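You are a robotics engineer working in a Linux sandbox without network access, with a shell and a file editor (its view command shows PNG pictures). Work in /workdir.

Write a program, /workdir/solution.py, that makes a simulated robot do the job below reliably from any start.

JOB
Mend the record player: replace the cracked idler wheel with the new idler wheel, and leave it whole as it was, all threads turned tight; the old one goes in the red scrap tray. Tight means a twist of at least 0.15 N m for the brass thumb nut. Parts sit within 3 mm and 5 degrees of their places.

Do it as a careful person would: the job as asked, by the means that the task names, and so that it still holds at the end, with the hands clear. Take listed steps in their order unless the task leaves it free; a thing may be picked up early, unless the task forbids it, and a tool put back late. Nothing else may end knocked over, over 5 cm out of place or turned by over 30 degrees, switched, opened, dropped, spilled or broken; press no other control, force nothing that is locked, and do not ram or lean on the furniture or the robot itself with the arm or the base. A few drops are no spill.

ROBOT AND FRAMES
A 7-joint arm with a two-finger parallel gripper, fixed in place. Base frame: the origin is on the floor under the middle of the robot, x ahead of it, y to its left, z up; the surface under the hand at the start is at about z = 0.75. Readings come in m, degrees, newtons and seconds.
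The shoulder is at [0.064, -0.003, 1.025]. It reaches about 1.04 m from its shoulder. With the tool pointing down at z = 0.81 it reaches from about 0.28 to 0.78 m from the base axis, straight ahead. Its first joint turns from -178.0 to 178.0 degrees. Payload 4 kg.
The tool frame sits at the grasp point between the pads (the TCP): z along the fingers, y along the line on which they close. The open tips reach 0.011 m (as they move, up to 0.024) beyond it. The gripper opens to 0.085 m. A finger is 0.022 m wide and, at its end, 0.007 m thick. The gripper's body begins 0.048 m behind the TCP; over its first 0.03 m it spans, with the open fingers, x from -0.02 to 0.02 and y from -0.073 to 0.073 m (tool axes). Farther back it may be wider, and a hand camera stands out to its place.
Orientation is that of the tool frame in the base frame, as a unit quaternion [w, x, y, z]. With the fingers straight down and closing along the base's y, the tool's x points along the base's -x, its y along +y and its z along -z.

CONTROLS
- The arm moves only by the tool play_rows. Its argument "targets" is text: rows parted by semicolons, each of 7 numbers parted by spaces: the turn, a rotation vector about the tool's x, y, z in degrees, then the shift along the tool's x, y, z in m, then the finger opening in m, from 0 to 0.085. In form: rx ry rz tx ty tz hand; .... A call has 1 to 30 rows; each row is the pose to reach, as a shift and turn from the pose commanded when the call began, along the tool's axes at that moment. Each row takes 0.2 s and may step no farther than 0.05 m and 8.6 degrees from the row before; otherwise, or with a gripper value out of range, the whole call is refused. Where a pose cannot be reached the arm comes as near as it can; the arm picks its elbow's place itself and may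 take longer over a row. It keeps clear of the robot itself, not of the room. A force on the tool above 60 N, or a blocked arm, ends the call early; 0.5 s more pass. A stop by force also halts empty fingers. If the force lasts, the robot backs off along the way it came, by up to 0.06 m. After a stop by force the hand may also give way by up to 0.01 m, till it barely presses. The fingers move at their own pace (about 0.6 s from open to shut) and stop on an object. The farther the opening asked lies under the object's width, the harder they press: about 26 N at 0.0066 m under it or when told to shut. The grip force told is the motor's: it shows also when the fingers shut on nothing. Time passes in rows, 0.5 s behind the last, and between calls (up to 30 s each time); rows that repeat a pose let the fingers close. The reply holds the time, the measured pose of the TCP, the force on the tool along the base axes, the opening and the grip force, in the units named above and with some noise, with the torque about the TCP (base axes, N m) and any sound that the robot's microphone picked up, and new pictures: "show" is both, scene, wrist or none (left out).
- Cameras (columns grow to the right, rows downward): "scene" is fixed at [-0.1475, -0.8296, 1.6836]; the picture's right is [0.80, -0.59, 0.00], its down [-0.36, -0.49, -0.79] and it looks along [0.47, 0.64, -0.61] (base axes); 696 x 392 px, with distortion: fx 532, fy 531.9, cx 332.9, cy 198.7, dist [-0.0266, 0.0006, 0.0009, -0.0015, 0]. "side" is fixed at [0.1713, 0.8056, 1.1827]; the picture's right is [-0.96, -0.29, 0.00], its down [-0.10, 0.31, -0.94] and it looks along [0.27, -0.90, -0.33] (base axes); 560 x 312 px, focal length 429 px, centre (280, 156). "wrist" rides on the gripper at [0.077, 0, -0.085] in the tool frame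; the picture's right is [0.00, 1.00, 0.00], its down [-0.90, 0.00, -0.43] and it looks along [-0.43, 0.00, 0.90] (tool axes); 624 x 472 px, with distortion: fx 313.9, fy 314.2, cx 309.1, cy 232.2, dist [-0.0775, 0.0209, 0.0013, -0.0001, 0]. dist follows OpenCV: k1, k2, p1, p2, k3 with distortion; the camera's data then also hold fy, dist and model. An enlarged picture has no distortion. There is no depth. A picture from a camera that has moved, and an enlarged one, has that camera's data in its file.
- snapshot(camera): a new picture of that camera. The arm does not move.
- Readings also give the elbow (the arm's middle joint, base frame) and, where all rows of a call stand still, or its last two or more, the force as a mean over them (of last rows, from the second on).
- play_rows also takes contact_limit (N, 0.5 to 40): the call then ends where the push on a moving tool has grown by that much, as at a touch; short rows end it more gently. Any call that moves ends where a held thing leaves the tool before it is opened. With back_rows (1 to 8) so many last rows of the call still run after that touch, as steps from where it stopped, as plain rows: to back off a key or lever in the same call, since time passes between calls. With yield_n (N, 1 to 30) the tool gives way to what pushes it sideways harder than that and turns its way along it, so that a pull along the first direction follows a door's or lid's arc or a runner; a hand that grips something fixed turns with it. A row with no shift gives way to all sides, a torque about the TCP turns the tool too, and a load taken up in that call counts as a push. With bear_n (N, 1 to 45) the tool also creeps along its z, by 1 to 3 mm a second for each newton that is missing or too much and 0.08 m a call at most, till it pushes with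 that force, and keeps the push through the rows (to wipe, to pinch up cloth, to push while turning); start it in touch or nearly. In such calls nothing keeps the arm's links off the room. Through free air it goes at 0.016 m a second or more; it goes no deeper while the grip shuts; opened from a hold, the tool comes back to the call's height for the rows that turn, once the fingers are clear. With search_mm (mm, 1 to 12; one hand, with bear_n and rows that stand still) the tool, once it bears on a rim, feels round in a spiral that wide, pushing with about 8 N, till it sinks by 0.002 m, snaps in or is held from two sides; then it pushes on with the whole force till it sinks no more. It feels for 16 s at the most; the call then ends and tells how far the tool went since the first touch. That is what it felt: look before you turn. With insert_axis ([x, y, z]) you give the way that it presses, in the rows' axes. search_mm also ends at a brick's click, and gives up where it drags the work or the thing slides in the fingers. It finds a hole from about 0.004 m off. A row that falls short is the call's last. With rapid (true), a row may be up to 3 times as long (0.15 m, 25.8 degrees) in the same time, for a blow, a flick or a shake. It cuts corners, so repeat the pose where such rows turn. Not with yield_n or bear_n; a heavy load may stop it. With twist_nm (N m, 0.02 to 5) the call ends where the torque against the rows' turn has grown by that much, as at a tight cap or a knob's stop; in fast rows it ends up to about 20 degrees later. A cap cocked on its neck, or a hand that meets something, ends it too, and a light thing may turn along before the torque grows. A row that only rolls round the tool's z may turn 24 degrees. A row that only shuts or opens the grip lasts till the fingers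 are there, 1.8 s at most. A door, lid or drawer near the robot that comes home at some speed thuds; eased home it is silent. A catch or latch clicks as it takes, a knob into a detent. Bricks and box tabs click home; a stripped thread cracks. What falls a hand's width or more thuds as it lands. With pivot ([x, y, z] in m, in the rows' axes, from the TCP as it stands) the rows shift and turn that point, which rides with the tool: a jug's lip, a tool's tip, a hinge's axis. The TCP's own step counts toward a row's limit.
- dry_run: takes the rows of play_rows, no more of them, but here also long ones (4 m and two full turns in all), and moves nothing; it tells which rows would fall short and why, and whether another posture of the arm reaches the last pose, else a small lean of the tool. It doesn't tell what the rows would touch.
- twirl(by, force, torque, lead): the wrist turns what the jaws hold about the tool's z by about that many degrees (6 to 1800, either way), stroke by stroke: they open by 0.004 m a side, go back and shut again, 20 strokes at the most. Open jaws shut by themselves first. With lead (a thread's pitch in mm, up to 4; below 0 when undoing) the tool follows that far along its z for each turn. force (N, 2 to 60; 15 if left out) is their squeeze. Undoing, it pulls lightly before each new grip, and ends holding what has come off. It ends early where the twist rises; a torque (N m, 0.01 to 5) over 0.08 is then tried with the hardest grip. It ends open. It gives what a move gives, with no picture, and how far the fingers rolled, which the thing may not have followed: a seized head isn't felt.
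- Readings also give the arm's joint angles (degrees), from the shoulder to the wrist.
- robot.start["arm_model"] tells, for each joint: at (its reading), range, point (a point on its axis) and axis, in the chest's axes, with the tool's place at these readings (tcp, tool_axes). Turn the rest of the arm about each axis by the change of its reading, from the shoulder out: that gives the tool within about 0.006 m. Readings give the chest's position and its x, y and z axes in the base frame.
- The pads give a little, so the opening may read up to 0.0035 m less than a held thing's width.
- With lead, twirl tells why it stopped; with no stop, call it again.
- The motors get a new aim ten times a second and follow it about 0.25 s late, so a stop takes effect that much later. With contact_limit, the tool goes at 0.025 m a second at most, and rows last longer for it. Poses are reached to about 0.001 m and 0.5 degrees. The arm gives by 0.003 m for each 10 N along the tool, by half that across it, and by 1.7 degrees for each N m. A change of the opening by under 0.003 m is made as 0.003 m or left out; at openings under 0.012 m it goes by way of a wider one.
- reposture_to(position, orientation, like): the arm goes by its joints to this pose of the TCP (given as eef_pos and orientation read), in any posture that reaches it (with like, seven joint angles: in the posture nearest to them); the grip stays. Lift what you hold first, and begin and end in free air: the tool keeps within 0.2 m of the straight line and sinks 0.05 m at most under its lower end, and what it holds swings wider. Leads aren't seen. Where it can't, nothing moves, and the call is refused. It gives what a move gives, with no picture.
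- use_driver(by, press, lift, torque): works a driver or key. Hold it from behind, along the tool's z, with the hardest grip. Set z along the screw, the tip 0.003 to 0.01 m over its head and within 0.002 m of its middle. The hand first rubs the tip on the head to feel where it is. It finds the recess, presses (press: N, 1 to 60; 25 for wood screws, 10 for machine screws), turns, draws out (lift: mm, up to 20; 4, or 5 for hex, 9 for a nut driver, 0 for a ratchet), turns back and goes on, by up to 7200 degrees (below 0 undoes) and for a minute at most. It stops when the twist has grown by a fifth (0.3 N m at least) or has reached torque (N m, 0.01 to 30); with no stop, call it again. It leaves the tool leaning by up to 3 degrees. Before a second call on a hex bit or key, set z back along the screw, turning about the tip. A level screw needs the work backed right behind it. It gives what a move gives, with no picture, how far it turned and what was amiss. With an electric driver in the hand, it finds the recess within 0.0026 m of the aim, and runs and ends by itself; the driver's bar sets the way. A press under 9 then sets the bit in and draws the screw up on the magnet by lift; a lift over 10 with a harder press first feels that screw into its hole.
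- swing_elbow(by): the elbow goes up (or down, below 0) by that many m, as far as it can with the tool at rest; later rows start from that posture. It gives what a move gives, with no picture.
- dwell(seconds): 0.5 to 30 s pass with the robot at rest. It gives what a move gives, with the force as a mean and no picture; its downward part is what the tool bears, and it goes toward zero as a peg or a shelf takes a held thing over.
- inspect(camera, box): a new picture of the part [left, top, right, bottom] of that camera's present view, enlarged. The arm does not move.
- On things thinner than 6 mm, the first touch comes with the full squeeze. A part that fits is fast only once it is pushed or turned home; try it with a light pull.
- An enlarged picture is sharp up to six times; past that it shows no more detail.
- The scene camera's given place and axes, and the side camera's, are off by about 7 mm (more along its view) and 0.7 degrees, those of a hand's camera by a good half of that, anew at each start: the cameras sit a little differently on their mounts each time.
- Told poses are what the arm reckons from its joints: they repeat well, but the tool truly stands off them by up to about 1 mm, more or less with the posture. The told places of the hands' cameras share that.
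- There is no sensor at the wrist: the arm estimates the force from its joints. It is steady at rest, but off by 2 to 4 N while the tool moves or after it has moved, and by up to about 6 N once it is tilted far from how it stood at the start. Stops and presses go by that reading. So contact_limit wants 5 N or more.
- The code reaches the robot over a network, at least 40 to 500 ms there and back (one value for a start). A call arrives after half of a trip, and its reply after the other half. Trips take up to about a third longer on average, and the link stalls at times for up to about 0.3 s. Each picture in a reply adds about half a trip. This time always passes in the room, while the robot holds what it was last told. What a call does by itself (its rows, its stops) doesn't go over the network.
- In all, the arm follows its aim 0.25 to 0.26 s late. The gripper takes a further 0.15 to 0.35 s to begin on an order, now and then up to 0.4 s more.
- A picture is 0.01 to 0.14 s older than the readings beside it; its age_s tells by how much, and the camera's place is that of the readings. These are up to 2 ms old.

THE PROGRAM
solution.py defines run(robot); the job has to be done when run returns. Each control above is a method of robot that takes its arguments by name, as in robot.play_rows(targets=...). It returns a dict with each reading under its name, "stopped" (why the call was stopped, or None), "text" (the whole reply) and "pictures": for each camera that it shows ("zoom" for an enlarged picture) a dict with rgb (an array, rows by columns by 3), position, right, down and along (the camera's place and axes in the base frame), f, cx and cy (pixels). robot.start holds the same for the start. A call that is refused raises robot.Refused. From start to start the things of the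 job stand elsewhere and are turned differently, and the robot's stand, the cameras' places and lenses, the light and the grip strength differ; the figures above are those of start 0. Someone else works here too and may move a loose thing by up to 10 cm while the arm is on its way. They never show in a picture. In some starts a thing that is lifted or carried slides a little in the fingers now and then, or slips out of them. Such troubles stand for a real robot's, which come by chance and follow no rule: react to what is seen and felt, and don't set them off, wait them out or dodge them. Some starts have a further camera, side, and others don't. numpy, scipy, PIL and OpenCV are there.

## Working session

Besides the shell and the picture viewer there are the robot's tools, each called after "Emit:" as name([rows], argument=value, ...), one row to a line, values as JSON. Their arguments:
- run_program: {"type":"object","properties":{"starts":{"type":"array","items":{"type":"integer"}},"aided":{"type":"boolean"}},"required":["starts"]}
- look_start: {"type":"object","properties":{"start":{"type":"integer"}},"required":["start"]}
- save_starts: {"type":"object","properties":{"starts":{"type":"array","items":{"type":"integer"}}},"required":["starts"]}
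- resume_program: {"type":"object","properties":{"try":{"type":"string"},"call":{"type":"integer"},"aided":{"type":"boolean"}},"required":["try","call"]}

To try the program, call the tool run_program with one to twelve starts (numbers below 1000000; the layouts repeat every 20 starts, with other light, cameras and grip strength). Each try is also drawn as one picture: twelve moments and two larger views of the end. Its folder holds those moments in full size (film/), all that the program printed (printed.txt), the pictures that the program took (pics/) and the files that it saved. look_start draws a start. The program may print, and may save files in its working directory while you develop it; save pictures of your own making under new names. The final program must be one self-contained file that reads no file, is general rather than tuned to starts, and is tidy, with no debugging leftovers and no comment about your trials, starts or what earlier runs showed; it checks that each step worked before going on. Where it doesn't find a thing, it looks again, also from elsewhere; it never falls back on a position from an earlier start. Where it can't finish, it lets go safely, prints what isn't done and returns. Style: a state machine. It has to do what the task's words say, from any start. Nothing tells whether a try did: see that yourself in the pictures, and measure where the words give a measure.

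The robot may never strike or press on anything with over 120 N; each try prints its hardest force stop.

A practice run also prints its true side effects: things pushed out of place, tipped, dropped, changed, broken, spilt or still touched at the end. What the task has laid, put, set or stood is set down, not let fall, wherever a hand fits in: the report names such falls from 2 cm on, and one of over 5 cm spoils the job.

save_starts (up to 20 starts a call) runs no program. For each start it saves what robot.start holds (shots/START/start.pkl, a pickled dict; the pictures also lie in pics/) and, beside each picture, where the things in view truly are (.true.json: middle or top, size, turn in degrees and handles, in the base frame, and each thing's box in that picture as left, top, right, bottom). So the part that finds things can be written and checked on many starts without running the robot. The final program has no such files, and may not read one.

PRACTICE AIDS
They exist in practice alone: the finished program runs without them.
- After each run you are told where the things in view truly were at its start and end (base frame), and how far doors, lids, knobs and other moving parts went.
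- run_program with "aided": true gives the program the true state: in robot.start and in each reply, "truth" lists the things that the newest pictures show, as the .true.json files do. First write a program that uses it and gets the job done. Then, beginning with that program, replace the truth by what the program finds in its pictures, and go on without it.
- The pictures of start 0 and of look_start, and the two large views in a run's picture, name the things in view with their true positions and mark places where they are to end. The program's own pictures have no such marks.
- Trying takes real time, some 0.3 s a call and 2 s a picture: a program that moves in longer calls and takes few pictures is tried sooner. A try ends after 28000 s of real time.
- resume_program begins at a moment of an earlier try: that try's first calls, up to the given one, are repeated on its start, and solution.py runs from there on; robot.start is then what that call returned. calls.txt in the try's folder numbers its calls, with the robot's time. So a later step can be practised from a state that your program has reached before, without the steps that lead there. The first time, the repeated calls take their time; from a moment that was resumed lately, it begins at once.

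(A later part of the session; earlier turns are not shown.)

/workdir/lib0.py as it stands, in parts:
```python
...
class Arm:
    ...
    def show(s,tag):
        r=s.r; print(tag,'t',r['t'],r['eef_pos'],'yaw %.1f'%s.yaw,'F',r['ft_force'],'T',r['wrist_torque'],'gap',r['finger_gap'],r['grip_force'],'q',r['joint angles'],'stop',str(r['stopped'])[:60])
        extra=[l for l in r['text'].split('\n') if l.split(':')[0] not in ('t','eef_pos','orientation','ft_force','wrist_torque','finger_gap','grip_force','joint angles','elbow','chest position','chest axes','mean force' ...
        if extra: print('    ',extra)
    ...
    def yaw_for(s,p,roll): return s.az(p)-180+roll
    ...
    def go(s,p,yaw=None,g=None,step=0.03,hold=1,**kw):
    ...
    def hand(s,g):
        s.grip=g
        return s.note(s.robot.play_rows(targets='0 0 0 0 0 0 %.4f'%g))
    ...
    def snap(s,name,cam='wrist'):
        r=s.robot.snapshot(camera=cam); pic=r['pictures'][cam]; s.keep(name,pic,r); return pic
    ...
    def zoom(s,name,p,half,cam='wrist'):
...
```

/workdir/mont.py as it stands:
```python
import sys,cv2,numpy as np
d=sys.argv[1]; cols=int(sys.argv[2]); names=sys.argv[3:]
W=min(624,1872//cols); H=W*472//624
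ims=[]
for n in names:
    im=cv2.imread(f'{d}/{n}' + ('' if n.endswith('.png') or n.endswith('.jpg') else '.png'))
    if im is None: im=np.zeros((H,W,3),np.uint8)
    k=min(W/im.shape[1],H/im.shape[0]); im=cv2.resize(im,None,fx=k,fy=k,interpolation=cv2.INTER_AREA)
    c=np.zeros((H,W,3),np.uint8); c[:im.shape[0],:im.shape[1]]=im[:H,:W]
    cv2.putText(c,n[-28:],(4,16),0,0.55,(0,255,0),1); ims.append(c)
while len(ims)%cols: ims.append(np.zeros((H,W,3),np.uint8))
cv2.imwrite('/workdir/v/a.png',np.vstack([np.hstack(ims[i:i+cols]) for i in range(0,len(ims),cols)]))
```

View /workdir/v/a.png

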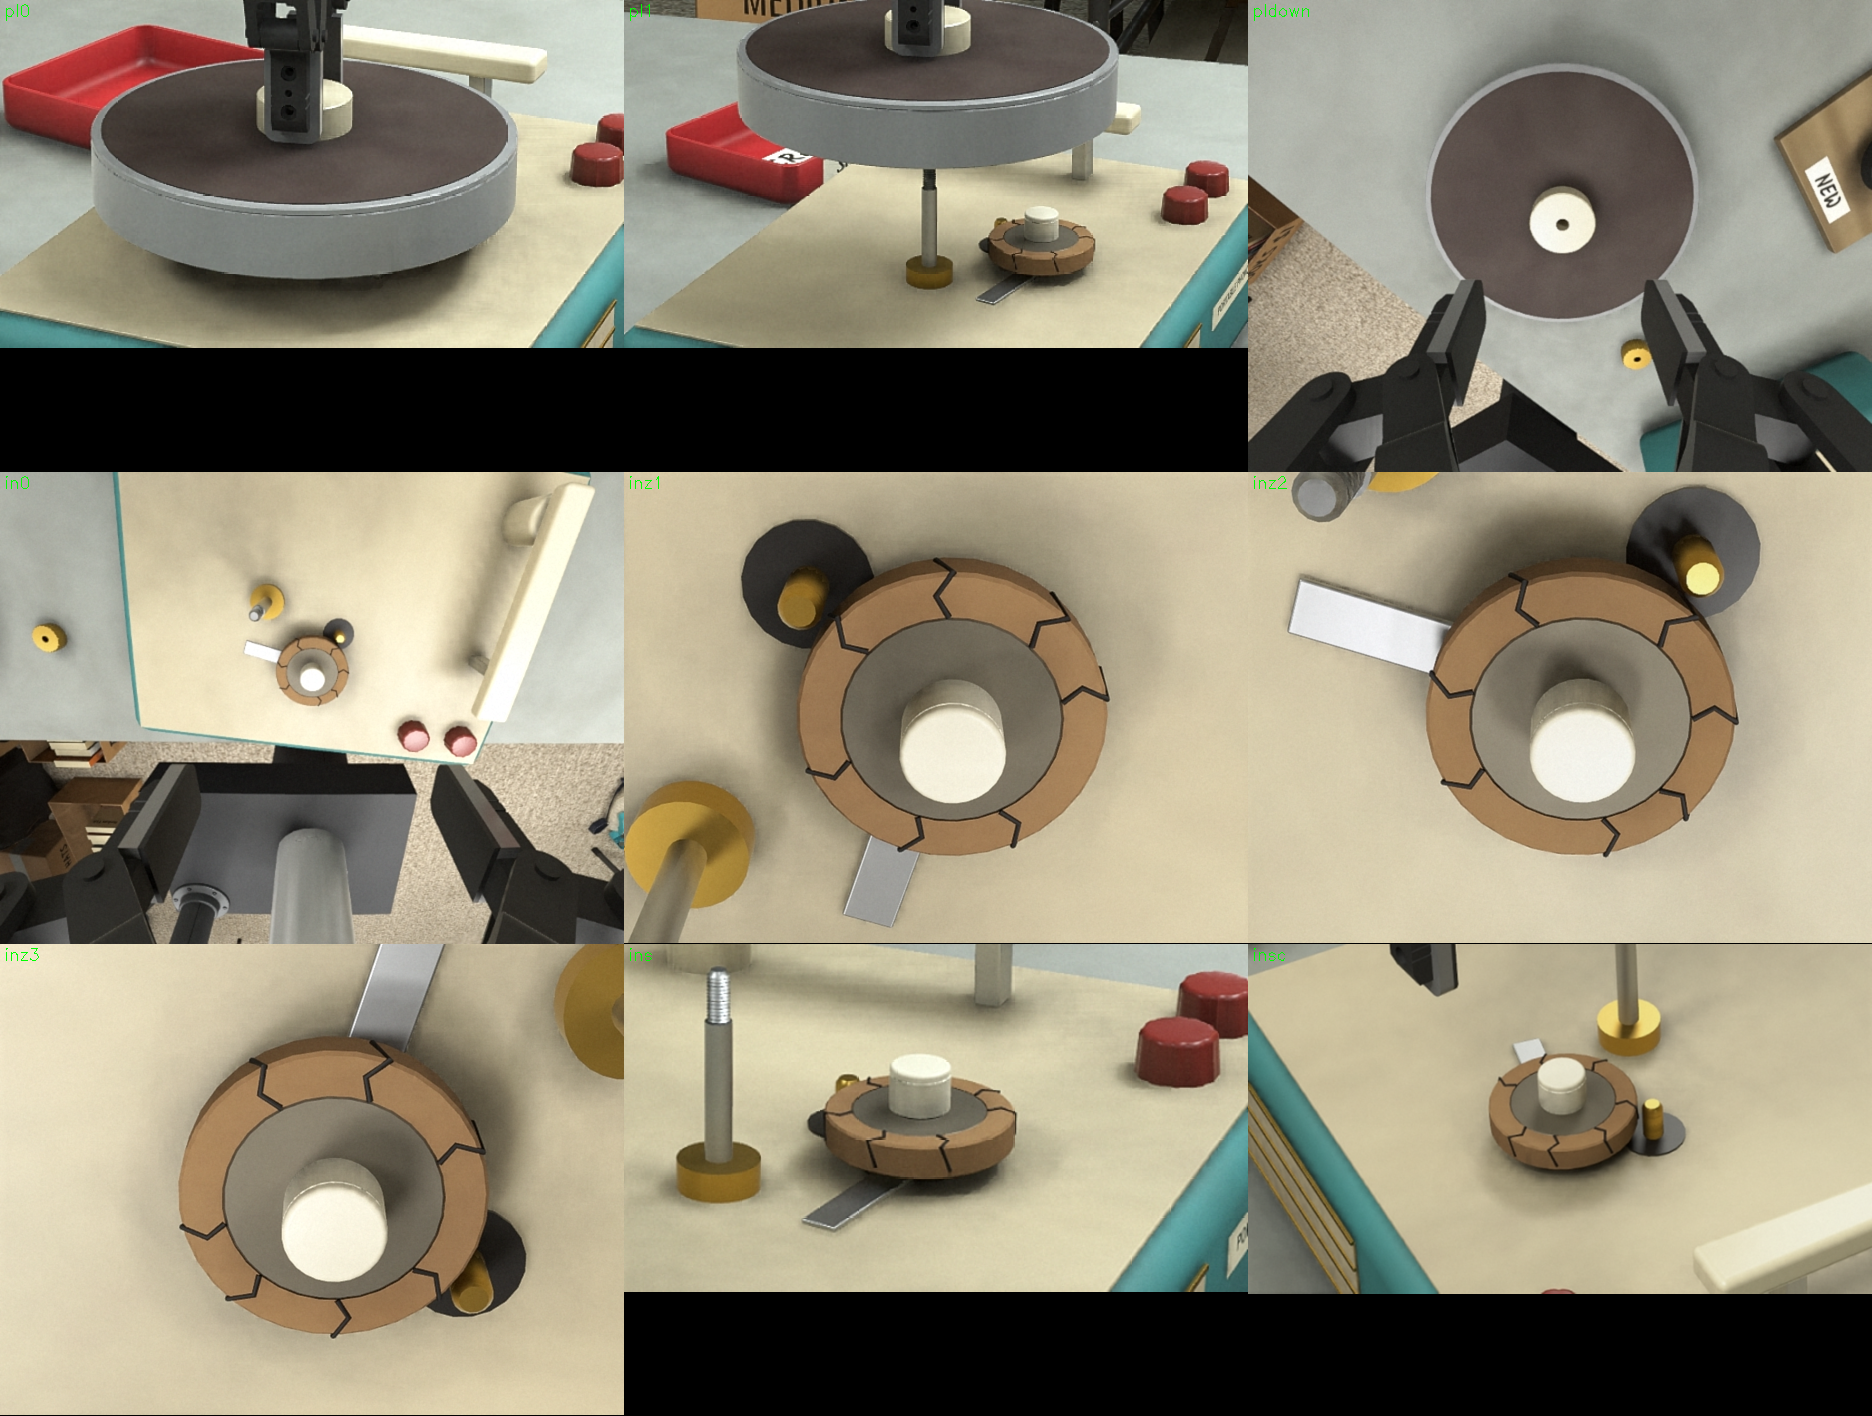

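```bash
cd /workdir; tail -1 runs/006_start0/calls.txt; cat > e4.py <<'E'
def run(robot):
    a=Arm(robot); w=np.array([0.352,0.003,0.83]); Y=-97-90
    a.go([w[0],w[1],0.90],Y,g=0.035); a.show('over')
    a.go([w[0],w[1],0.8615],contact_limit=6); a.show('at')
    a.hand(0.0); a.show('grip'); a.zoom('capg',[w[0],w[1],0.84],0.03)
    for z in (0.864,0.867,0.870,0.874,0.88):
        a.go([w[0],w[1],z],contact_limit=35); a.show('pull')
    a.go([w[0],w[1],0.90]); a.zoom('capup',[w[0],w[1],0.855],0.04); a.zoom('capups',[w[0],w[1],0.855],0.04,'side')
    spot=[0.44,0.20]
    a.go(spot+[0.92]); a.go(spot+[0.79]); a.go(spot+[0.76],contact_limit=5); a.show('touch'); a.hand(0.035)
    a.go(spot+[0.83]); a.zoom('capdown',spot+[0.76],0.03); a.go(spot+[0.92])
    a.go([w[0],w[1],0.92],Y,g=0.066); a.zoom('old',w,0.035)
    a.go([w[0],w[1],0.87]); a.go([w[0],w[1],0.8455],contact_limit=6); a.show('at')
    a.hand(0.0); a.show('grip'); a.zoom('oldg',w,0.04)
    a.go([w[0],w[1],0.87],contact_limit=20); a.show('lift')
    a.go([w[0],w[1],0.95]); a.zoom('post',w,0.04); a.zoom('posts',w,0.03,'side')
    t=[0.582,-0.27]
    a.go(t+[0.95],-109-90); a.show('tray'); a.snap('tray')
    a.go(t+[0.80]); a.go(t+[0.76],contact_limit=5); a.show('touch'); a.hand(0.062); a.go(t+[0.86]); a.snap('tray2'); a.go(t+[0.95])
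    n=[0.59,0.29]
    a.go([0.5,0,0.95],-180); a.go(n+[0.95],-180); a.go(n+[0.85],g=0.066); a.show('new'); a.zoom('new',n+[0.775],0.04)
    a.zoom('news',n+[0.77],0.04,'side')
E
cat lib0.py e4.py > solution.py
```

```text
69 305.5 s snapshot
```

Emit:
resume_program(try="006_start0", call=65, aided=true)

```text
start 0: the program ran to its end; ended at 358 s after 43 calls; force stops 0; side effects: none; picture: runs/007_start0/film.png
truly, at the start (base frame, m): portable record player middle [0.388, -0.012, 0.815], turned -97.0 degrees; new idler wheel middle [0.59, 0.29, 0.771], turned 180.0 degrees; record platter middle [0.399, 0.032, 0.846], turned -97.0 degrees; brass thumb nut middle [0.399, 0.032, 0.873], turned -97.0 degrees; red scrap tray top [0.582, -0.27, 0.754], turned -109.0 degrees; spares board middle [0.59, 0.29, 0.762], turned -90.0 degrees
truly, at the end (base frame, m): portable record player middle [0.388, -0.011, 0.815], turned -97.0 degrees; new idler wheel middle [0.59, 0.29, 0.771], turned 180.0 degrees; record platter middle [0.4, 0.4, 0.771], turned -53.0 degrees; white keeper cap middle [0.441, 0.2, 0.756], turned -97.0 degrees; brass thumb nut middle [0.36, 0.25, 0.756], turned -155.0 degrees; cracked idler wheel middle [0.583, -0.268, 0.758], turned -110.0 degrees; red scrap tray top [0.582, -0.27, 0.754], turned -109.0 degrees; spares board middle [0.59, 0.29, 0.762], turned -90.0 degrees; record player leaflet middle [0.762, 0.042, 0.883], turned -91.0 degrees
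2] gap 0.0355 0.1 q [-11.8, 11.1, -14.0, 125.9, 3.8, 43.3, -12.0] stop None
at t 310.8 [0.3517, 0.0032, 0.8612] yaw -187.1 F [-1.3, 0.3, 2.3] T [-0.01, -0.32, 0.13] gap 0.0355 0.0 q [-12.3, 16.6, -15.3, 129.4, 7.5, 34.7, -15.7] stop None
grip t 312.2 [0.3517, 0.0027, 0.8615] yaw -187.1 F [-1.4, -1.3, 2.3] T [-0.13, -0.19, 0.04] gap 0.016 25.9 q [-12.2, 16.6, -15.2, 129.4, 7.7, 34.7, -15.8] stop None
pull t 313.3 [0.3517, 0.0027, 0.8615] yaw -187.1 F [-1.0, -1.9, -3.4] T [-0.15, -0.2, 0.03] gap 0.016 25.9 q [-12.2, 16.6, -15.2, 129.4, 7.7, 34.9, -15.8] stop None
pull t 314.3 [0.3519, 0.0029, 0.8684] yaw -187.1 F [-3.4, -0.9, -0.5] T [0.04, -0.17, -0.13] gap 0.016 26.3 q [-12.5, 15.7, -15.5, 128.6, 7.0, 36.6, -15.2] stop None
     ['heard: pop']
pull t 315.3 [0.3528, 0.0033, 0.8705] yaw -187.1 F [-1.7, 0.8, -1.3] T [-0.04, -0.28, -0.13] gap 0.016 26.5 q [-12.7, 15.3, -15.7, 128.5, 6.8, 36.9, -14.9] stop None
pull t 316.3 [0.3519, 0.0025, 0.8745] yaw -187.1 F [-0.6, 0.8, 0.3] T [-0.02, -0.2, 0.0] gap 0.016 25.9 q [-13.0, 14.7, -15.8, 128.3, 6.4, 37.7, -14.4] stop None
pull t 317.3 [0.3518, 0.0038, 0.8798] yaw -187.1 F [-0.9, 0.0, -0.4] T [0.14, -0.27, -0.11] gap 0.016 26.5 q [-13.0, 14.0, -16.0, 127.8, 6.0, 38.8, -14.3] stop None
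touch t 324.3 [0.4401, 0.2001, 0.776] yaw -187.0 F [-0.8, 2.0, 2.0] T [-0.2, -0.23, -0.02] gap 0.016 25.6 q [18.0, 40.0, -13.9, 109.0, 16.4, 32.9, -49.6] stop stopped in row 1: the force on the tool changed by as much a
at t 333.7 [0.3523, 0.003, 0.845] yaw -187.0 F [-0.9, -0.4, 1.0] T [0.23, -0.18, 0.01] gap 0.0659 0.0 q [-10.7, 19.1, -13.5, 130.5, 8.2, 31.3, -16.2] stop None
grip t 335.4 [0.3521, 0.0028, 0.8451] yaw -187.0 F [-0.9, -0.4, 1.2] T [0.16, -0.19, -0.04] gap 0.0499 26.0 q [-10.7, 19.0, -13.5, 130.5, 8.2, 31.3, -16.2] stop None
lift t 337.3 [0.3517, 0.0026, 0.8699] yaw -187.0 F [-1.3, 1.9, -0.7] T [-0.25, -0.22, 0.02] gap 0.0499 25.0 q [-12.0, 15.4, -14.6, 128.5, 6.2, 36.9, -14.1] stop None
tray t 342.2 [0.5828, -0.27, 0.9497] yaw -199.1 F [-1.3, 0.9, 0.0] T [-0.13, -0.25, 0.03] gap 0.0499 25.6 q [-29.6, 42.6, -5.0, 61.5, 3.8, 76.2, 5.9] stop None
touch t 346.1 [0.5817, -0.2695, 0.7749] yaw -199.1 F [-1.3, 2.2, 0.9] T [-0.13, -0.22, -0.03] gap 0.0499 25.8 q [-29.6, 53.6, -4.1, 73.9, 3.9, 52.7, 5.8] stop stopped in row 2: the force on the tool changed by as much a
new t 357.5 [0.5905, 0.2895, 0.8509] yaw -180.0 F [-1.9, 1.5, 0.0] T [-0.15, -0.31, 0.09] gap 0.0659 0.1 q [23.5, 50.6, -10.8, 65.4, 9.2, 65.0, -34.4] stop None
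```

```bash
cd /workdir; python3 mont.py runs/007_start0 4 capg capup capups capdown old oldg post posts tray tray2 new news; grep -v "^\[" runs/007_start0/printed.txt | cut -c1-200; tail -1 runs/007_start0/calls.txt
```

```text
over t 308.4 [0.3515, 0.0035, 0.9004] yaw -187.2 F [-1.4, 1.3, 0.3] T [-0.2, -0.37, 0.12] gap 0.0355 0.1 q [-11.8, 11.1, -14.0, 125.9, 3.8, 43.3, -12.0] stop None
at t 310.8 [0.3517, 0.0032, 0.8612] yaw -187.1 F [-1.3, 0.3, 2.3] T [-0.01, -0.32, 0.13] gap 0.0355 0.0 q [-12.3, 16.6, -15.3, 129.4, 7.5, 34.7, -15.7] stop None
grip t 312.2 [0.3517, 0.0027, 0.8615] yaw -187.1 F [-1.4, -1.3, 2.3] T [-0.13, -0.19, 0.04] gap 0.016 25.9 q [-12.2, 16.6, -15.2, 129.4, 7.7, 34.7, -15.8] stop None
pull t 313.3 [0.3517, 0.0027, 0.8615] yaw -187.1 F [-1.0, -1.9, -3.4] T [-0.15, -0.2, 0.03] gap 0.016 25.9 q [-12.2, 16.6, -15.2, 129.4, 7.7, 34.9, -15.8] stop None
pull t 314.3 [0.3519, 0.0029, 0.8684] yaw -187.1 F [-3.4, -0.9, -0.5] T [0.04, -0.17, -0.13] gap 0.016 26.3 q [-12.5, 15.7, -15.5, 128.6, 7.0, 36.6, -15.2] stop None
     ['heard: pop']
pull t 315.3 [0.3528, 0.0033, 0.8705] yaw -187.1 F [-1.7, 0.8, -1.3] T [-0.04, -0.28, -0.13] gap 0.016 26.5 q [-12.7, 15.3, -15.7, 128.5, 6.8, 36.9, -14.9] stop None
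pull t 316.3 [0.3519, 0.0025, 0.8745] yaw -187.1 F [-0.6, 0.8, 0.3] T [-0.02, -0.2, 0.0] gap 0.016 25.9 q [-13.0, 14.7, -15.8, 128.3, 6.4, 37.7, -14.4] stop None
pull t 317.3 [0.3518, 0.0038, 0.8798] yaw -187.1 F [-0.9, 0.0, -0.4] T [0.14, -0.27, -0.11] gap 0.016 26.5 q [-13.0, 14.0, -16.0, 127.8, 6.0, 38.8, -14.3] stop None
touch t 324.3 [0.4401, 0.2001, 0.776] yaw -187.0 F [-0.8, 2.0, 2.0] T [-0.2, -0.23, -0.02] gap 0.016 25.6 q [18.0, 40.0, -13.9, 109.0, 16.4, 32.9, -49.6] stop stopped in row 1: the force on the tool c
at t 333.7 [0.3523, 0.003, 0.845] yaw -187.0 F [-0.9, -0.4, 1.0] T [0.23, -0.18, 0.01] gap 0.0659 0.0 q [-10.7, 19.1, -13.5, 130.5, 8.2, 31.3, -16.2] stop None
grip t 335.4 [0.3521, 0.0028, 0.8451] yaw -187.0 F [-0.9, -0.4, 1.2] T [0.16, -0.19, -0.04] gap 0.0499 26.0 q [-10.7, 19.0, -13.5, 130.5, 8.2, 31.3, -16.2] stop None
lift t 337.3 [0.3517, 0.0026, 0.8699] yaw -187.0 F [-1.3, 1.9, -0.7] T [-0.25, -0.22, 0.02] gap 0.0499 25.0 q [-12.0, 15.4, -14.6, 128.5, 6.2, 36.9, -14.1] stop None
tray t 342.2 [0.5828, -0.27, 0.9497] yaw -199.1 F [-1.3, 0.9, 0.0] T [-0.13, -0.25, 0.03] gap 0.0499 25.6 q [-29.6, 42.6, -5.0, 61.5, 3.8, 76.2, 5.9] stop None
touch t 346.1 [0.5817, -0.2695, 0.7749] yaw -199.1 F [-1.3, 2.2, 0.9] T [-0.13, -0.22, -0.03] gap 0.0499 25.8 q [-29.6, 53.6, -4.1, 73.9, 3.9, 52.7, 5.8] stop stopped in row 2: the force on the tool c
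new t 357.5 [0.5905, 0.2895, 0.8509] yaw -180.0 F [-1.9, 1.5, 0.0] T [-0.15, -0.31, 0.09] gap 0.0659 0.1 q [23.5, 50.6, -10.8, 65.4, 9.2, 65.0, -34.4] stop None
108 357.7 s inspect
```

View /workdir/v/a.png

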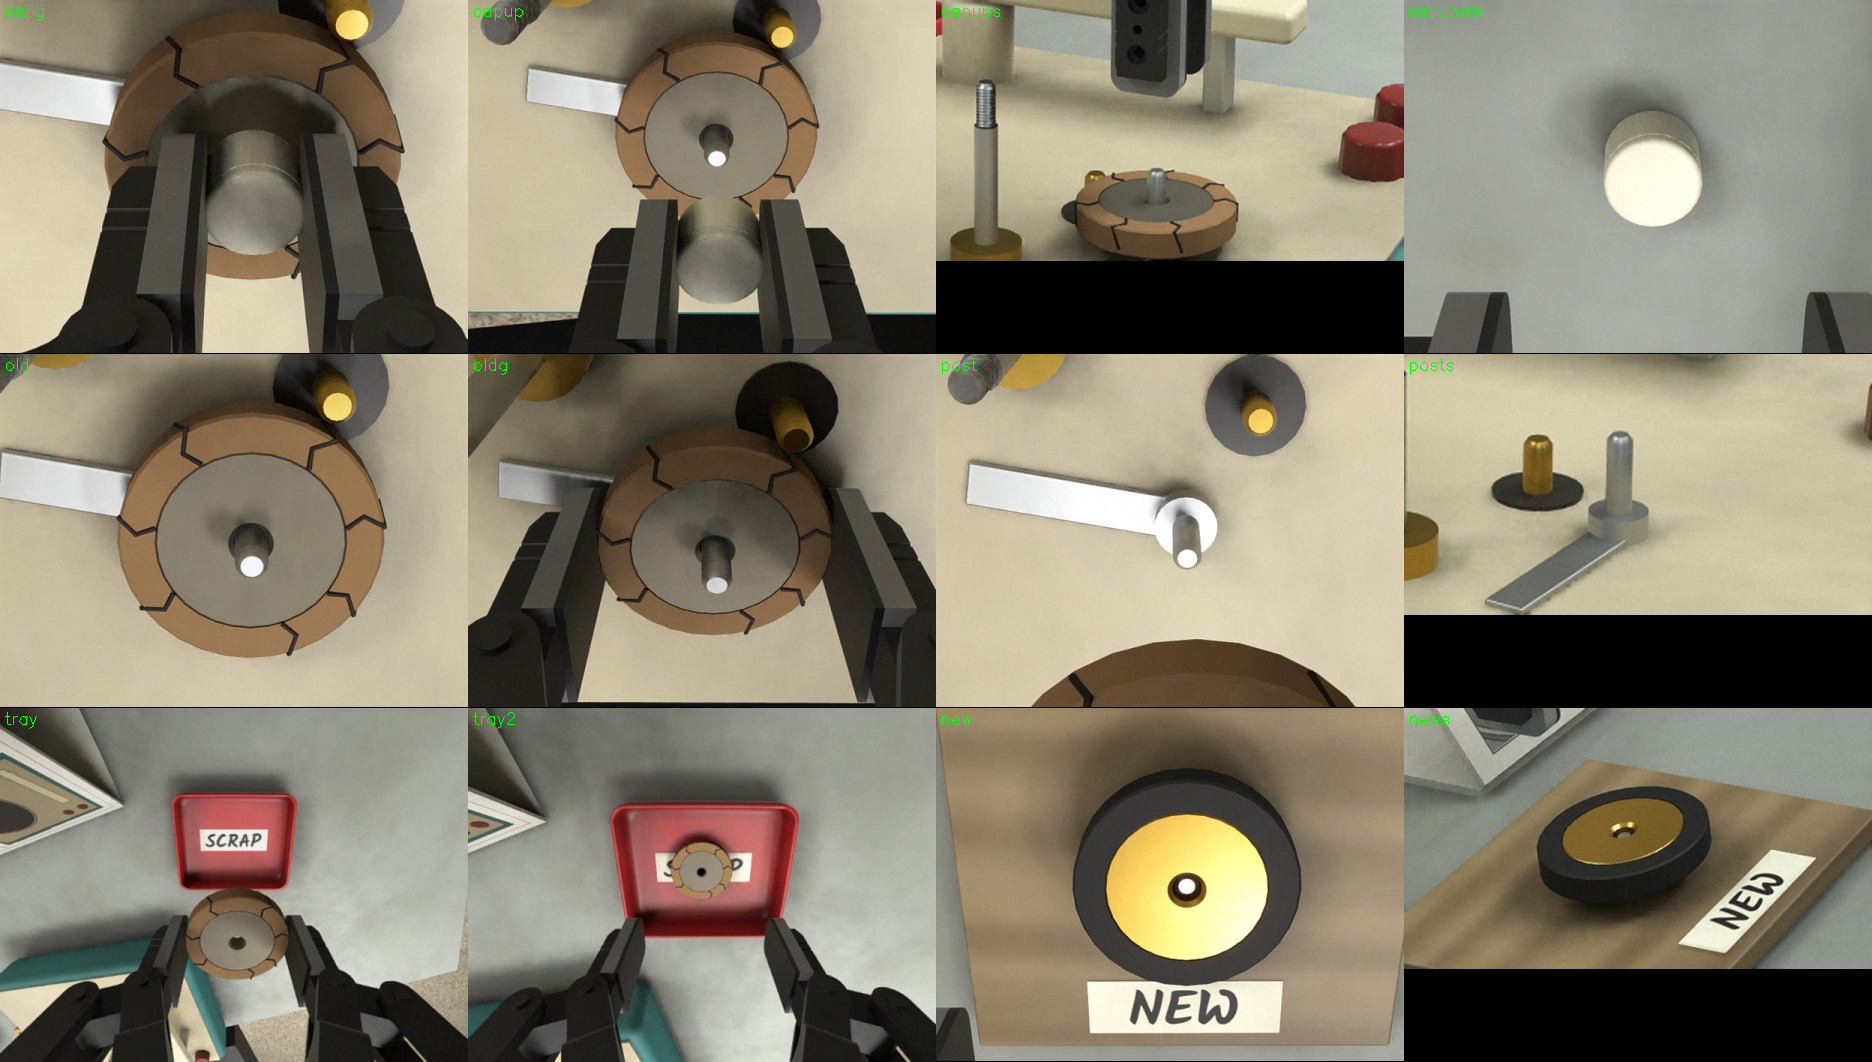

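```bash
cd /workdir; cat > e5.py <<'E'
def run(robot):
    a=Arm(robot); w=[0.352,0.003]; Y=-97-90; n=[0.59,0.29]; sp=[0.399,0.0325]
    a.go(n+[0.81],g=0.066); a.go(n+[0.787],contact_limit=6); a.show('at'); a.hand(0.0); a.show('grip'); a.zoom('newg',n+[0.775],0.04)
    a.go(n+[0.81],contact_limit=20); a.go(n+[0.92]); a.zoom('board',n+[0.76],0.06); a.zoom('newh',n+[0.905],0.04)
    a.go(w+[0.92],Y); a.go(w+[0.875]); a.zoom('newp',w+[0.855],0.04)
    a.go(w+[0.84],contact_limit=6); a.show('seat'); a.zoom('newseat',w+[0.835],0.04); a.hand(0.066); a.go(w+[0.92]); 
    c=[0.4405,0.2]
    a.go(c+[0.92],g=0.035); a.go(c+[0.80]); a.go(c+[0.7765],contact_limit=6); a.hand(0.0); a.show('cap'); a.go(c+[0.92]); a.go(w+[0.92]); a.go(w+[0.88])
    a.go(w+[0.85],contact_limit=6); a.show('captouch')
    for k in range(4):
        a.go(a.pos-[0,0,0.002],contact_limit=25); a.show('push')
        if a.r['ft_force'][2]>16: break
    a.zoom('capseat',w+[0.84],0.03)
    a.hand(0.035); a.show('open'); a.go(w+[0.92]); a.zoom('capon',w+[0.84],0.035); print([t for t in robot.snapshot(camera='wrist')['truth'] if 'cap' in t['name'] or 'new' in t['name']])
    p=[0.4002,0.4002]
    a.go(p+[0.92],-130.2,g=0.06); a.go(p+[0.83]); a.go(p+[0.8035],contact_limit=6); a.hand(0.0); a.show('platter'); a.go(p+[0.96]); a.zoom('plh',p+[0.948],0.03)
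    a.go(sp+[0.96],-174.7); a.go(sp+[0.94]); a.zoom('pla',sp+[0.87],0.07,'side')
    a.go(sp+[0.87],contact_limit=7); a.show('plseat'); a.hand(0.06); a.go(sp+[0.93]); a.zoom('plon',sp+[0.87],0.03)
    q=[0.36,0.25]
    a.go(q+[0.93],a.yaw_for(q,0),g=0.045); a.go(q+[0.80]); a.go(q+[0.7765],contact_limit=6); a.hand(0.0); a.show('nut'); a.go(q+[0.93]); a.go(sp+[0.93],a.yaw_for(sp,0)); a.go(sp+[0.915]); a.zoom('nuta',sp+[0.89],0.03)
    a.go(sp+[0.89],contact_limit=5); a.show('nuttouch'); a.zoom('nutt',sp+[0.88],0.03,'side')
E
cat lib0.py e5.py > solution.py
```

```text
(no output)
```

Emit:
resume_program(try="007_start0", call=108, aided=true)

```text
start 0: the program ran to its end; ended at 432 s after 56 calls; force stops 0; side effects: none; picture: runs/008_start0/film.png
truly, at the start (base frame, m): portable record player middle [0.388, -0.012, 0.815], turned -97.0 degrees; new idler wheel middle [0.59, 0.29, 0.771], turned 180.0 degrees; record platter middle [0.399, 0.032, 0.846], turned -97.0 degrees; brass thumb nut middle [0.399, 0.032, 0.873], turned -97.0 degrees; red scrap tray top [0.582, -0.27, 0.754], turned -109.0 degrees; spares board middle [0.59, 0.29, 0.762], turned -90.0 degrees
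truly, at the end (base frame, m): portable record player middle [0.388, -0.011, 0.815], turned -97.0 degrees; new idler wheel middle [0.537, 0.198, 0.754], turned -178.0 degrees; record platter middle [0.399, 0.033, 0.846], turned -99.0 degrees; white keeper cap middle [0.352, 0.003, 0.841], turned -98.0 degrees; brass thumb nut middle [0.454, 0.244, 0.756], turned -168.0 degrees; cracked idler wheel middle [0.583, -0.268, 0.758], turned -116.0 degrees; red scrap tray top [0.582, -0.27, 0.754], turned -109.0 degrees; spares board middle [0.59, 0.29, 0.762], turned -90.0 degrees; record player leaflet middle [0.762, 0.042, 0.883], turned -91.0 degrees; red scrap tray middle [0.582, -0.27, 0.764], turned -109.0 degrees
, -34.8] stop None
seat t 371.5 [0.3523, 0.0027, 0.8686] yaw -182.3 F [-0.9, 0.5, 1.0] T [0.06, -0.15, 0.05] gap 0.0 18.0 q [-8.3, 15.3, -10.1, 128.7, 4.3, 36.6, -7.3] stop stopped in row 1: the force on the tool changed by as much a
cap t 381.3 [0.4406, 0.2001, 0.776] yaw -182.2 F [-0.9, 0.4, -0.5] T [0.03, -0.18, 0.11] gap 0.016 25.9 q [20.2, 39.5, -10.4, 109.1, 12.1, 32.3, -40.8] stop None
captouch t 388.3 [0.3519, 0.0026, 0.8611] yaw -182.3 F [0.4, -0.1, -0.6] T [-0.03, -0.13, 0.05] gap 0.016 26.2 q [-8.1, 16.1, -9.7, 129.7, 4.3, 34.4, -7.1] stop stopped in row 2: the force on the tool changed by as much a
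     ['heard: snap']
push t 389.3 [0.352, 0.0027, 0.8611] yaw -182.3 F [-0.7, 0.6, 3.6] T [0.03, -0.23, 0.08] gap 0.016 26.0 q [-7.5, 16.3, -9.5, 129.4, 4.8, 34.7, -7.9] stop None
push t 390.3 [0.352, 0.0027, 0.8611] yaw -182.3 F [-1.9, 0.3, 8.8] T [0.03, -0.19, 0.08] gap 0.016 25.2 q [-7.5, 16.3, -9.5, 129.4, 4.9, 34.7, -7.9] stop None
push t 391.3 [0.352, 0.0027, 0.861] yaw -182.3 F [-3.0, 0.3, 14.0] T [0.0, -0.16, 0.07] gap 0.016 25.7 q [-7.4, 16.3, -9.5, 129.5, 4.9, 34.6, -8.0] stop None
push t 392.2 [0.3519, 0.0026, 0.8607] yaw -182.2 F [-4.8, 0.6, 19.5] T [0.03, -0.14, 0.15] gap 0.016 25.8 q [-8.0, 16.1, -9.7, 129.9, 4.5, 34.0, -7.3] stop None
open t 394.0 [0.3519, 0.0026, 0.8607] yaw -182.3 F [-1.4, 0.5, 1.8] T [0.04, -0.32, 0.15] gap 0.0351 0.0 q [-8.1, 16.1, -9.7, 129.8, 4.4, 34.2, -7.1] stop None
[{'name': 'new idler wheel', 'centre': [0.537, 0.198, 0.754], 'size': [0.05, 0.05, 0.009], 'yaw': -178.0, 'tilt': 0, 'foot_top_z': [0.75, 0.759]}, {'name': 'white keeper cap', 'centre': [0.352, 0.003, 0.841], 'size': [0.016, 0.016, 0.012], 'yaw': -98.0, 'tilt': 0, 'foot_top_z': [0.835, 0.848]}]
platter t 404.2 [0.3996, 0.4008, 0.804] yaw -130.3 F [-0.1, -0.2, 2.1] T [-0.07, -0.31, 0.13] gap 0.0367 26.3 q [35.9, 46.9, -23.3, 87.7, 22.0, 49.9, -17.1] stop None
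plseat t 414.5 [0.3989, 0.0324, 0.8791] yaw -175.0 F [1.8, -0.3, -0.1] T [0.06, 0.14, 0.02] gap 0.0367 25.4 q [-4.8, 19.2, -12.4, 119.7, 5.9, 41.8, -6.3] stop stopped in row 3: the force on the tool changed by as much a
nut t 424.8 [0.3601, 0.2498, 0.7772] yaw -139.9 F [-1.5, 1.1, 1.9] T [-0.17, -0.25, -0.07] gap 0.0 21.2 q [27.7, 37.3, -16.7, 116.4, 21.1, 29.0, -19.6] stop None
nuttouch t 431.6 [0.3998, 0.0327, 0.9036] yaw -174.6 F [-0.9, 0.2, 2.3] T [0.12, -0.16, 0.05] gap 0.0 18.7 q [-4.9, 16.3, -12.7, 117.7, 5.1, 46.4, -5.4] stop stopped in row 1: the force on the tool changed by as much a
```

```bash
cd /workdir; python3 mont.py runs/008_start0 4 newg board newh newp newseat capseat capon plh pla plon nuta nutt; cat runs/008_start0/printed.txt | sed 's/ q \[[^]]*\]//' | cut -c1-300 | head -12; tail -1 runs/008_start0/calls.txt
```

```text
at t 360.7 [0.5901, 0.2893, 0.7878] yaw -180.1 F [-0.7, 1.3, 1.0] T [-0.01, -0.21, 0.0] gap 0.0663 0.0 stop None
grip t 362.5 [0.59, 0.2894, 0.7878] yaw -180.1 F [-0.7, 1.3, 1.0] T [-0.02, -0.21, 0.0] gap 0.0499 26.3 stop None
seat t 371.5 [0.3523, 0.0027, 0.8686] yaw -182.3 F [-0.9, 0.5, 1.0] T [0.06, -0.15, 0.05] gap 0.0 18.0 stop stopped in row 1: the force on the tool changed by as much a
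cap t 381.3 [0.4406, 0.2001, 0.776] yaw -182.2 F [-0.9, 0.4, -0.5] T [0.03, -0.18, 0.11] gap 0.016 25.9 stop None
captouch t 388.3 [0.3519, 0.0026, 0.8611] yaw -182.3 F [0.4, -0.1, -0.6] T [-0.03, -0.13, 0.05] gap 0.016 26.2 stop stopped in row 2: the force on the tool changed by as much a
     ['heard: snap']
push t 389.3 [0.352, 0.0027, 0.8611] yaw -182.3 F [-0.7, 0.6, 3.6] T [0.03, -0.23, 0.08] gap 0.016 26.0 stop None
push t 390.3 [0.352, 0.0027, 0.8611] yaw -182.3 F [-1.9, 0.3, 8.8] T [0.03, -0.19, 0.08] gap 0.016 25.2 stop None
push t 391.3 [0.352, 0.0027, 0.861] yaw -182.3 F [-3.0, 0.3, 14.0] T [0.0, -0.16, 0.07] gap 0.016 25.7 stop None
push t 392.2 [0.3519, 0.0026, 0.8607] yaw -182.2 F [-4.8, 0.6, 19.5] T [0.03, -0.14, 0.15] gap 0.016 25.8 stop None
open t 394.0 [0.3519, 0.0026, 0.8607] yaw -182.3 F [-1.4, 0.5, 1.8] T [0.04, -0.32, 0.15] gap 0.0351 0.0 stop None
[{'name': 'new idler wheel', 'centre': [0.537, 0.198, 0.754], 'size': [0.05, 0.05, 0.009], 'yaw': -178.0, 'tilt': 0, 'foot_top_z': [0.75, 0.759]}, {'name': 'white keeper cap', 'centre': [0.352, 0.003, 0.841], 'size': [0.016, 0.016, 0.012], 'yaw': -98.0, 'tilt': 0, 'foot_top_z': [0.835, 0.848]}]
164 431.7 s inspect
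```

View /workdir/v/a.png

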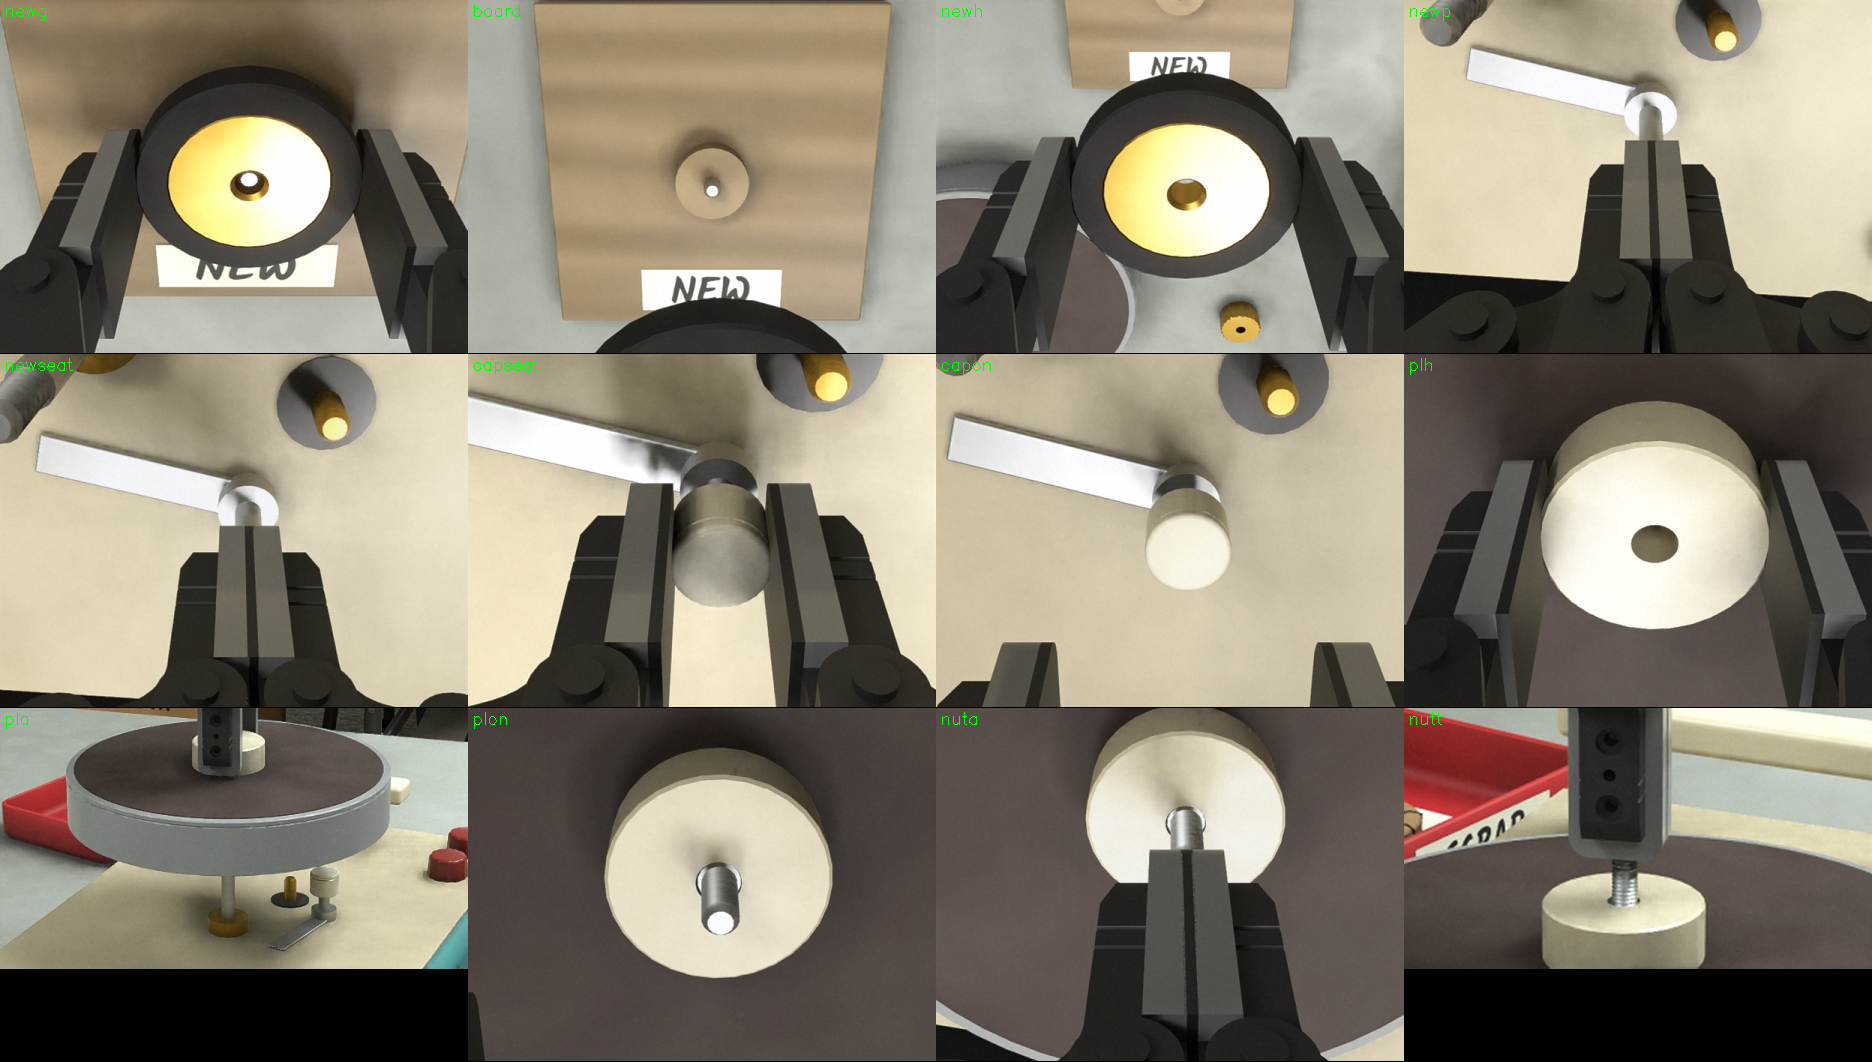

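```bash
cd /workdir; sed -n '105,125p' runs/008_start0/calls.txt | tr '\n' ';'; ls runs/008_start0/film; python3 -c "
import pickle
for r,ns in (('007',['capdown','tray2','new','news']),('008',['newg','board','newh','newp'])):
  for n in ns:
    d=pickle.load(open(f'runs/{r}_start0/{n}.pkl','rb')); print(n,d['r']['t'],d['r']['eef_pos'],[(t['name'][:9],t.get('centre')) for t in d['r']['truth'] or [] if 'nut' in t['name'] or 'new' in t['name']], d['r']['stopped'])
"; python3 mont.py runs/008_start0/film 3 $(ls runs/008_start0/film | head -3)
```

```text
105 355.9 s play_rows;106 357.5 s play_rows;107 357.6 s inspect;108 357.7 s inspect;109 359.0 s play_rows;110 360.7 s play_rows;111 362.5 s play_rows;112 362.5 s inspect;113 364.3 s play_rows;114 365.9 s play_rows;115 365.9 s inspect;116 366.1 s inspect;117 367.5 s play_rows;118 370.1 s play_rows;119 370.2 s inspect;120 371.5 s play_rows;121 371.6 s inspect;122 373.0 s play_rows;123 374.2 s play_rows;124 376.6 s play_rows;125 378.4 s play_rows;00_305s.png
01_321s.png
02_321s.png
03_339s.png
04_358s.png
05_358s.png
06_377s.png
07_377s.png
08_399s.png
09_421s.png
10_421s.png
11_432s.png
capdown 326.7 [0.4407, 0.2006, 0.8303] [('new idler', [0.59, 0.29, 0.771]), ('brass thu', [0.36, 0.25, 0.756])] None
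tray2 348.6 [0.5824, -0.2695, 0.8607] [('new idler', [0.59, 0.29, 0.771]), ('brass thu', [0.36, 0.25, 0.756])] None
new 357.5 [0.5905, 0.2895, 0.8509] [('new idler', [0.59, 0.29, 0.771]), ('brass thu', [0.36, 0.25, 0.756])] None
news 357.5 [0.5905, 0.2895, 0.8509] [('new idler', [0.59, 0.29, 0.771]), ('brass thu', [0.36, 0.25, 0.756])] None
newg 362.5 [0.59, 0.2894, 0.7878] [('new idler', [0.59, 0.29, 0.772]), ('brass thu', [0.36, 0.25, 0.756])] None
board 365.9 [0.5895, 0.2893, 0.9202] [('new idler', [0.59, 0.29, 0.904]), ('brass thu', [0.36, 0.25, 0.756])] None
newh 365.9 [0.5895, 0.2893, 0.9202] [('new idler', [0.59, 0.29, 0.904]), ('brass thu', [0.36, 0.25, 0.756])] None
newp 370.1 [0.3518, 0.0028, 0.8748] [('new idler', [0.537, 0.198, 0.754]), ('brass thu', [0.36, 0.25, 0.756])] None
```

View /workdir/v/a.png

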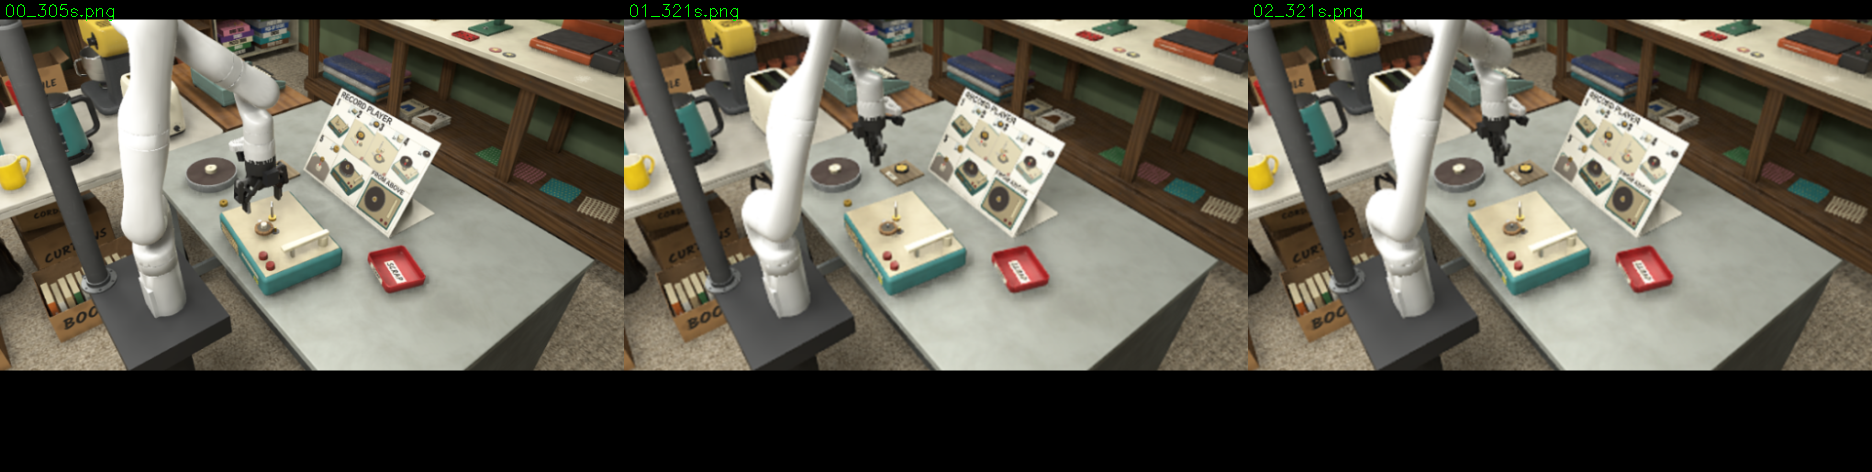

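```bash
cd /workdir; sed -n '148,165p' runs/008_start0/calls.txt | tr '\n' ';'; cat > e6.py <<'E'
def tr(robot,name):
    return [(t['centre'],t['yaw'],t['tilt']) for t in robot.snapshot(camera='wrist')['truth'] if name in t['name']]
def run(robot):
    a=Arm(robot); sp=[0.399,0.0325]
    a.show('start')
    q=[0.40,0.25]
    a.go(q+[0.93],a.yaw_for(q,0),g=0.045)
    for k in range(3):
        q=tr(robot,'nut')[0][0][:2]; print(q); a.go(q+[0.81])
    a.go(q+[0.7765],contact_limit=6); a.hand(0.0); a.show('nut'); a.go(q+[0.93]); a.go(sp+[0.93],a.yaw_for(sp,0)); a.show('over'); a.go(sp+[0.915]); a.zoom('nuta',sp+[0.89],0.03); print(tr(robot,'nut'))
    a.go(sp+[0.89],contact_limit=5); a.show('nuttouch'); a.zoom('nutt',sp+[0.88],0.03,'side'); print(tr(robot,'nut'))
E
cat lib0.py e6.py > solution.py
```

```text
148 410.8 s play_rows;149 410.9 s snapshot;150 411.0 s inspect;151 414.5 s play_rows;152 415.7 s play_rows;153 416.8 s play_rows;154 416.9 s inspect;155 419.4 s play_rows;156 421.2 s play_rows;157 422.9 s play_rows;158 424.8 s play_rows;159 426.8 s play_rows;160 429.1 s play_rows;161 430.1 s play_rows;162 430.2 s inspect;163 431.6 s play_rows;164 431.7 s inspect;
```

Emit:
resume_program(try="008_start0", call=154, aided=true)

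```text
start 0: the program ran to its end; ended at 443 s after 18 calls; force stops 1, the hardest at 79 N; side effects: ph idler on the floor; ph nut is still touched; picture: runs/009_start0/film.png
truly, at the start (base frame, m): portable record player middle [0.388, -0.012, 0.815], turned -97.0 degrees; new idler wheel middle [0.59, 0.29, 0.771], turned 180.0 degrees; record platter middle [0.399, 0.032, 0.846], turned -97.0 degrees; brass thumb nut middle [0.399, 0.032, 0.873], turned -97.0 degrees; red scrap tray top [0.582, -0.27, 0.754], turned -109.0 degrees; spares board middle [0.59, 0.29, 0.762], turned -90.0 degrees
truly, at the end (base frame, m): portable record player middle [0.388, -0.011, 0.815], turned -97.0 degrees; record platter middle [0.4, 0.4, 0.771], turned -53.0 degrees; white keeper cap middle [0.441, 0.2, 0.756], turned -97.0 degrees; brass thumb nut middle [0.399, 0.033, 0.879], turned 173.0 degrees; cracked idler wheel middle [0.583, -0.268, 0.758], turned -116.0 degrees; red scrap tray top [0.582, -0.27, 0.754], turned -109.0 degrees; spares board middle [0.59, 0.29, 0.762], turned -90.0 degrees; record player leaflet middle [0.762, 0.042, 0.883], turned -91.0 degrees; red scrap tray middle [0.582, -0.27, 0.764], turned -109.0 degrees
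start t 423.3 [0.2304, -0.142, 0.9783] yaw -179.4 F [-0.4, 2.3, -0.5] T [-0.28, -0.09, 0.01] gap 0.0601 0.2 q [-98.7, 57.1, -126.5, 126.2, 44.0, 94.7, -40.0] stop None
     ['4.07 times; it has an f, cx and cy of its own']
[0.36, 0.25]
[0.36, 0.25]
[0.36, 0.25]
nut t 435.0 [0.36, 0.2497, 0.7763] yaw -143.6 F [-0.3, 0.2, 2.3] T [0.09, -0.2, 0.21] gap 0.0254 25.5 q [-0.9, 59.0, -66.7, 115.2, 67.6, 58.2, -64.9] stop None
     ['stops so far: 1, the hardest at 79 N']
over t 439.4 [0.3995, 0.0329, 0.9296] yaw -174.6 F [-1.5, 2.1, -0.3] T [-0.26, -0.23, -0.13] gap 0.0254 25.8 q [-48.3, 44.0, -88.2, 113.7, 46.7, 72.1, -51.9] stop None
     ['stops so far: 1, the hardest at 79 N']
[([0.398, 0.032, 0.895], 173.0, 0)]
nuttouch t 442.2 [0.3989, 0.0325, 0.8991] yaw -174.5 F [0.1, 0.3, 0.8] T [0.07, -0.07, -0.04] gap 0.0254 26.1 q [-46.6, 45.3, -84.1, 117.1, 50.2, 67.3, -54.3] stop stopped in row 1: the force on the tool changed by as much a
     ['stops so far: 1, the hardest at 79 N']
[([0.399, 0.033, 0.879], 173.0, 0)]
```

```bash
cd /workdir; tail -3 runs/009_start0/calls.txt
```

```text
170 442.3 s snapshot
171 442.4 s inspect
172 442.6 s snapshot
```

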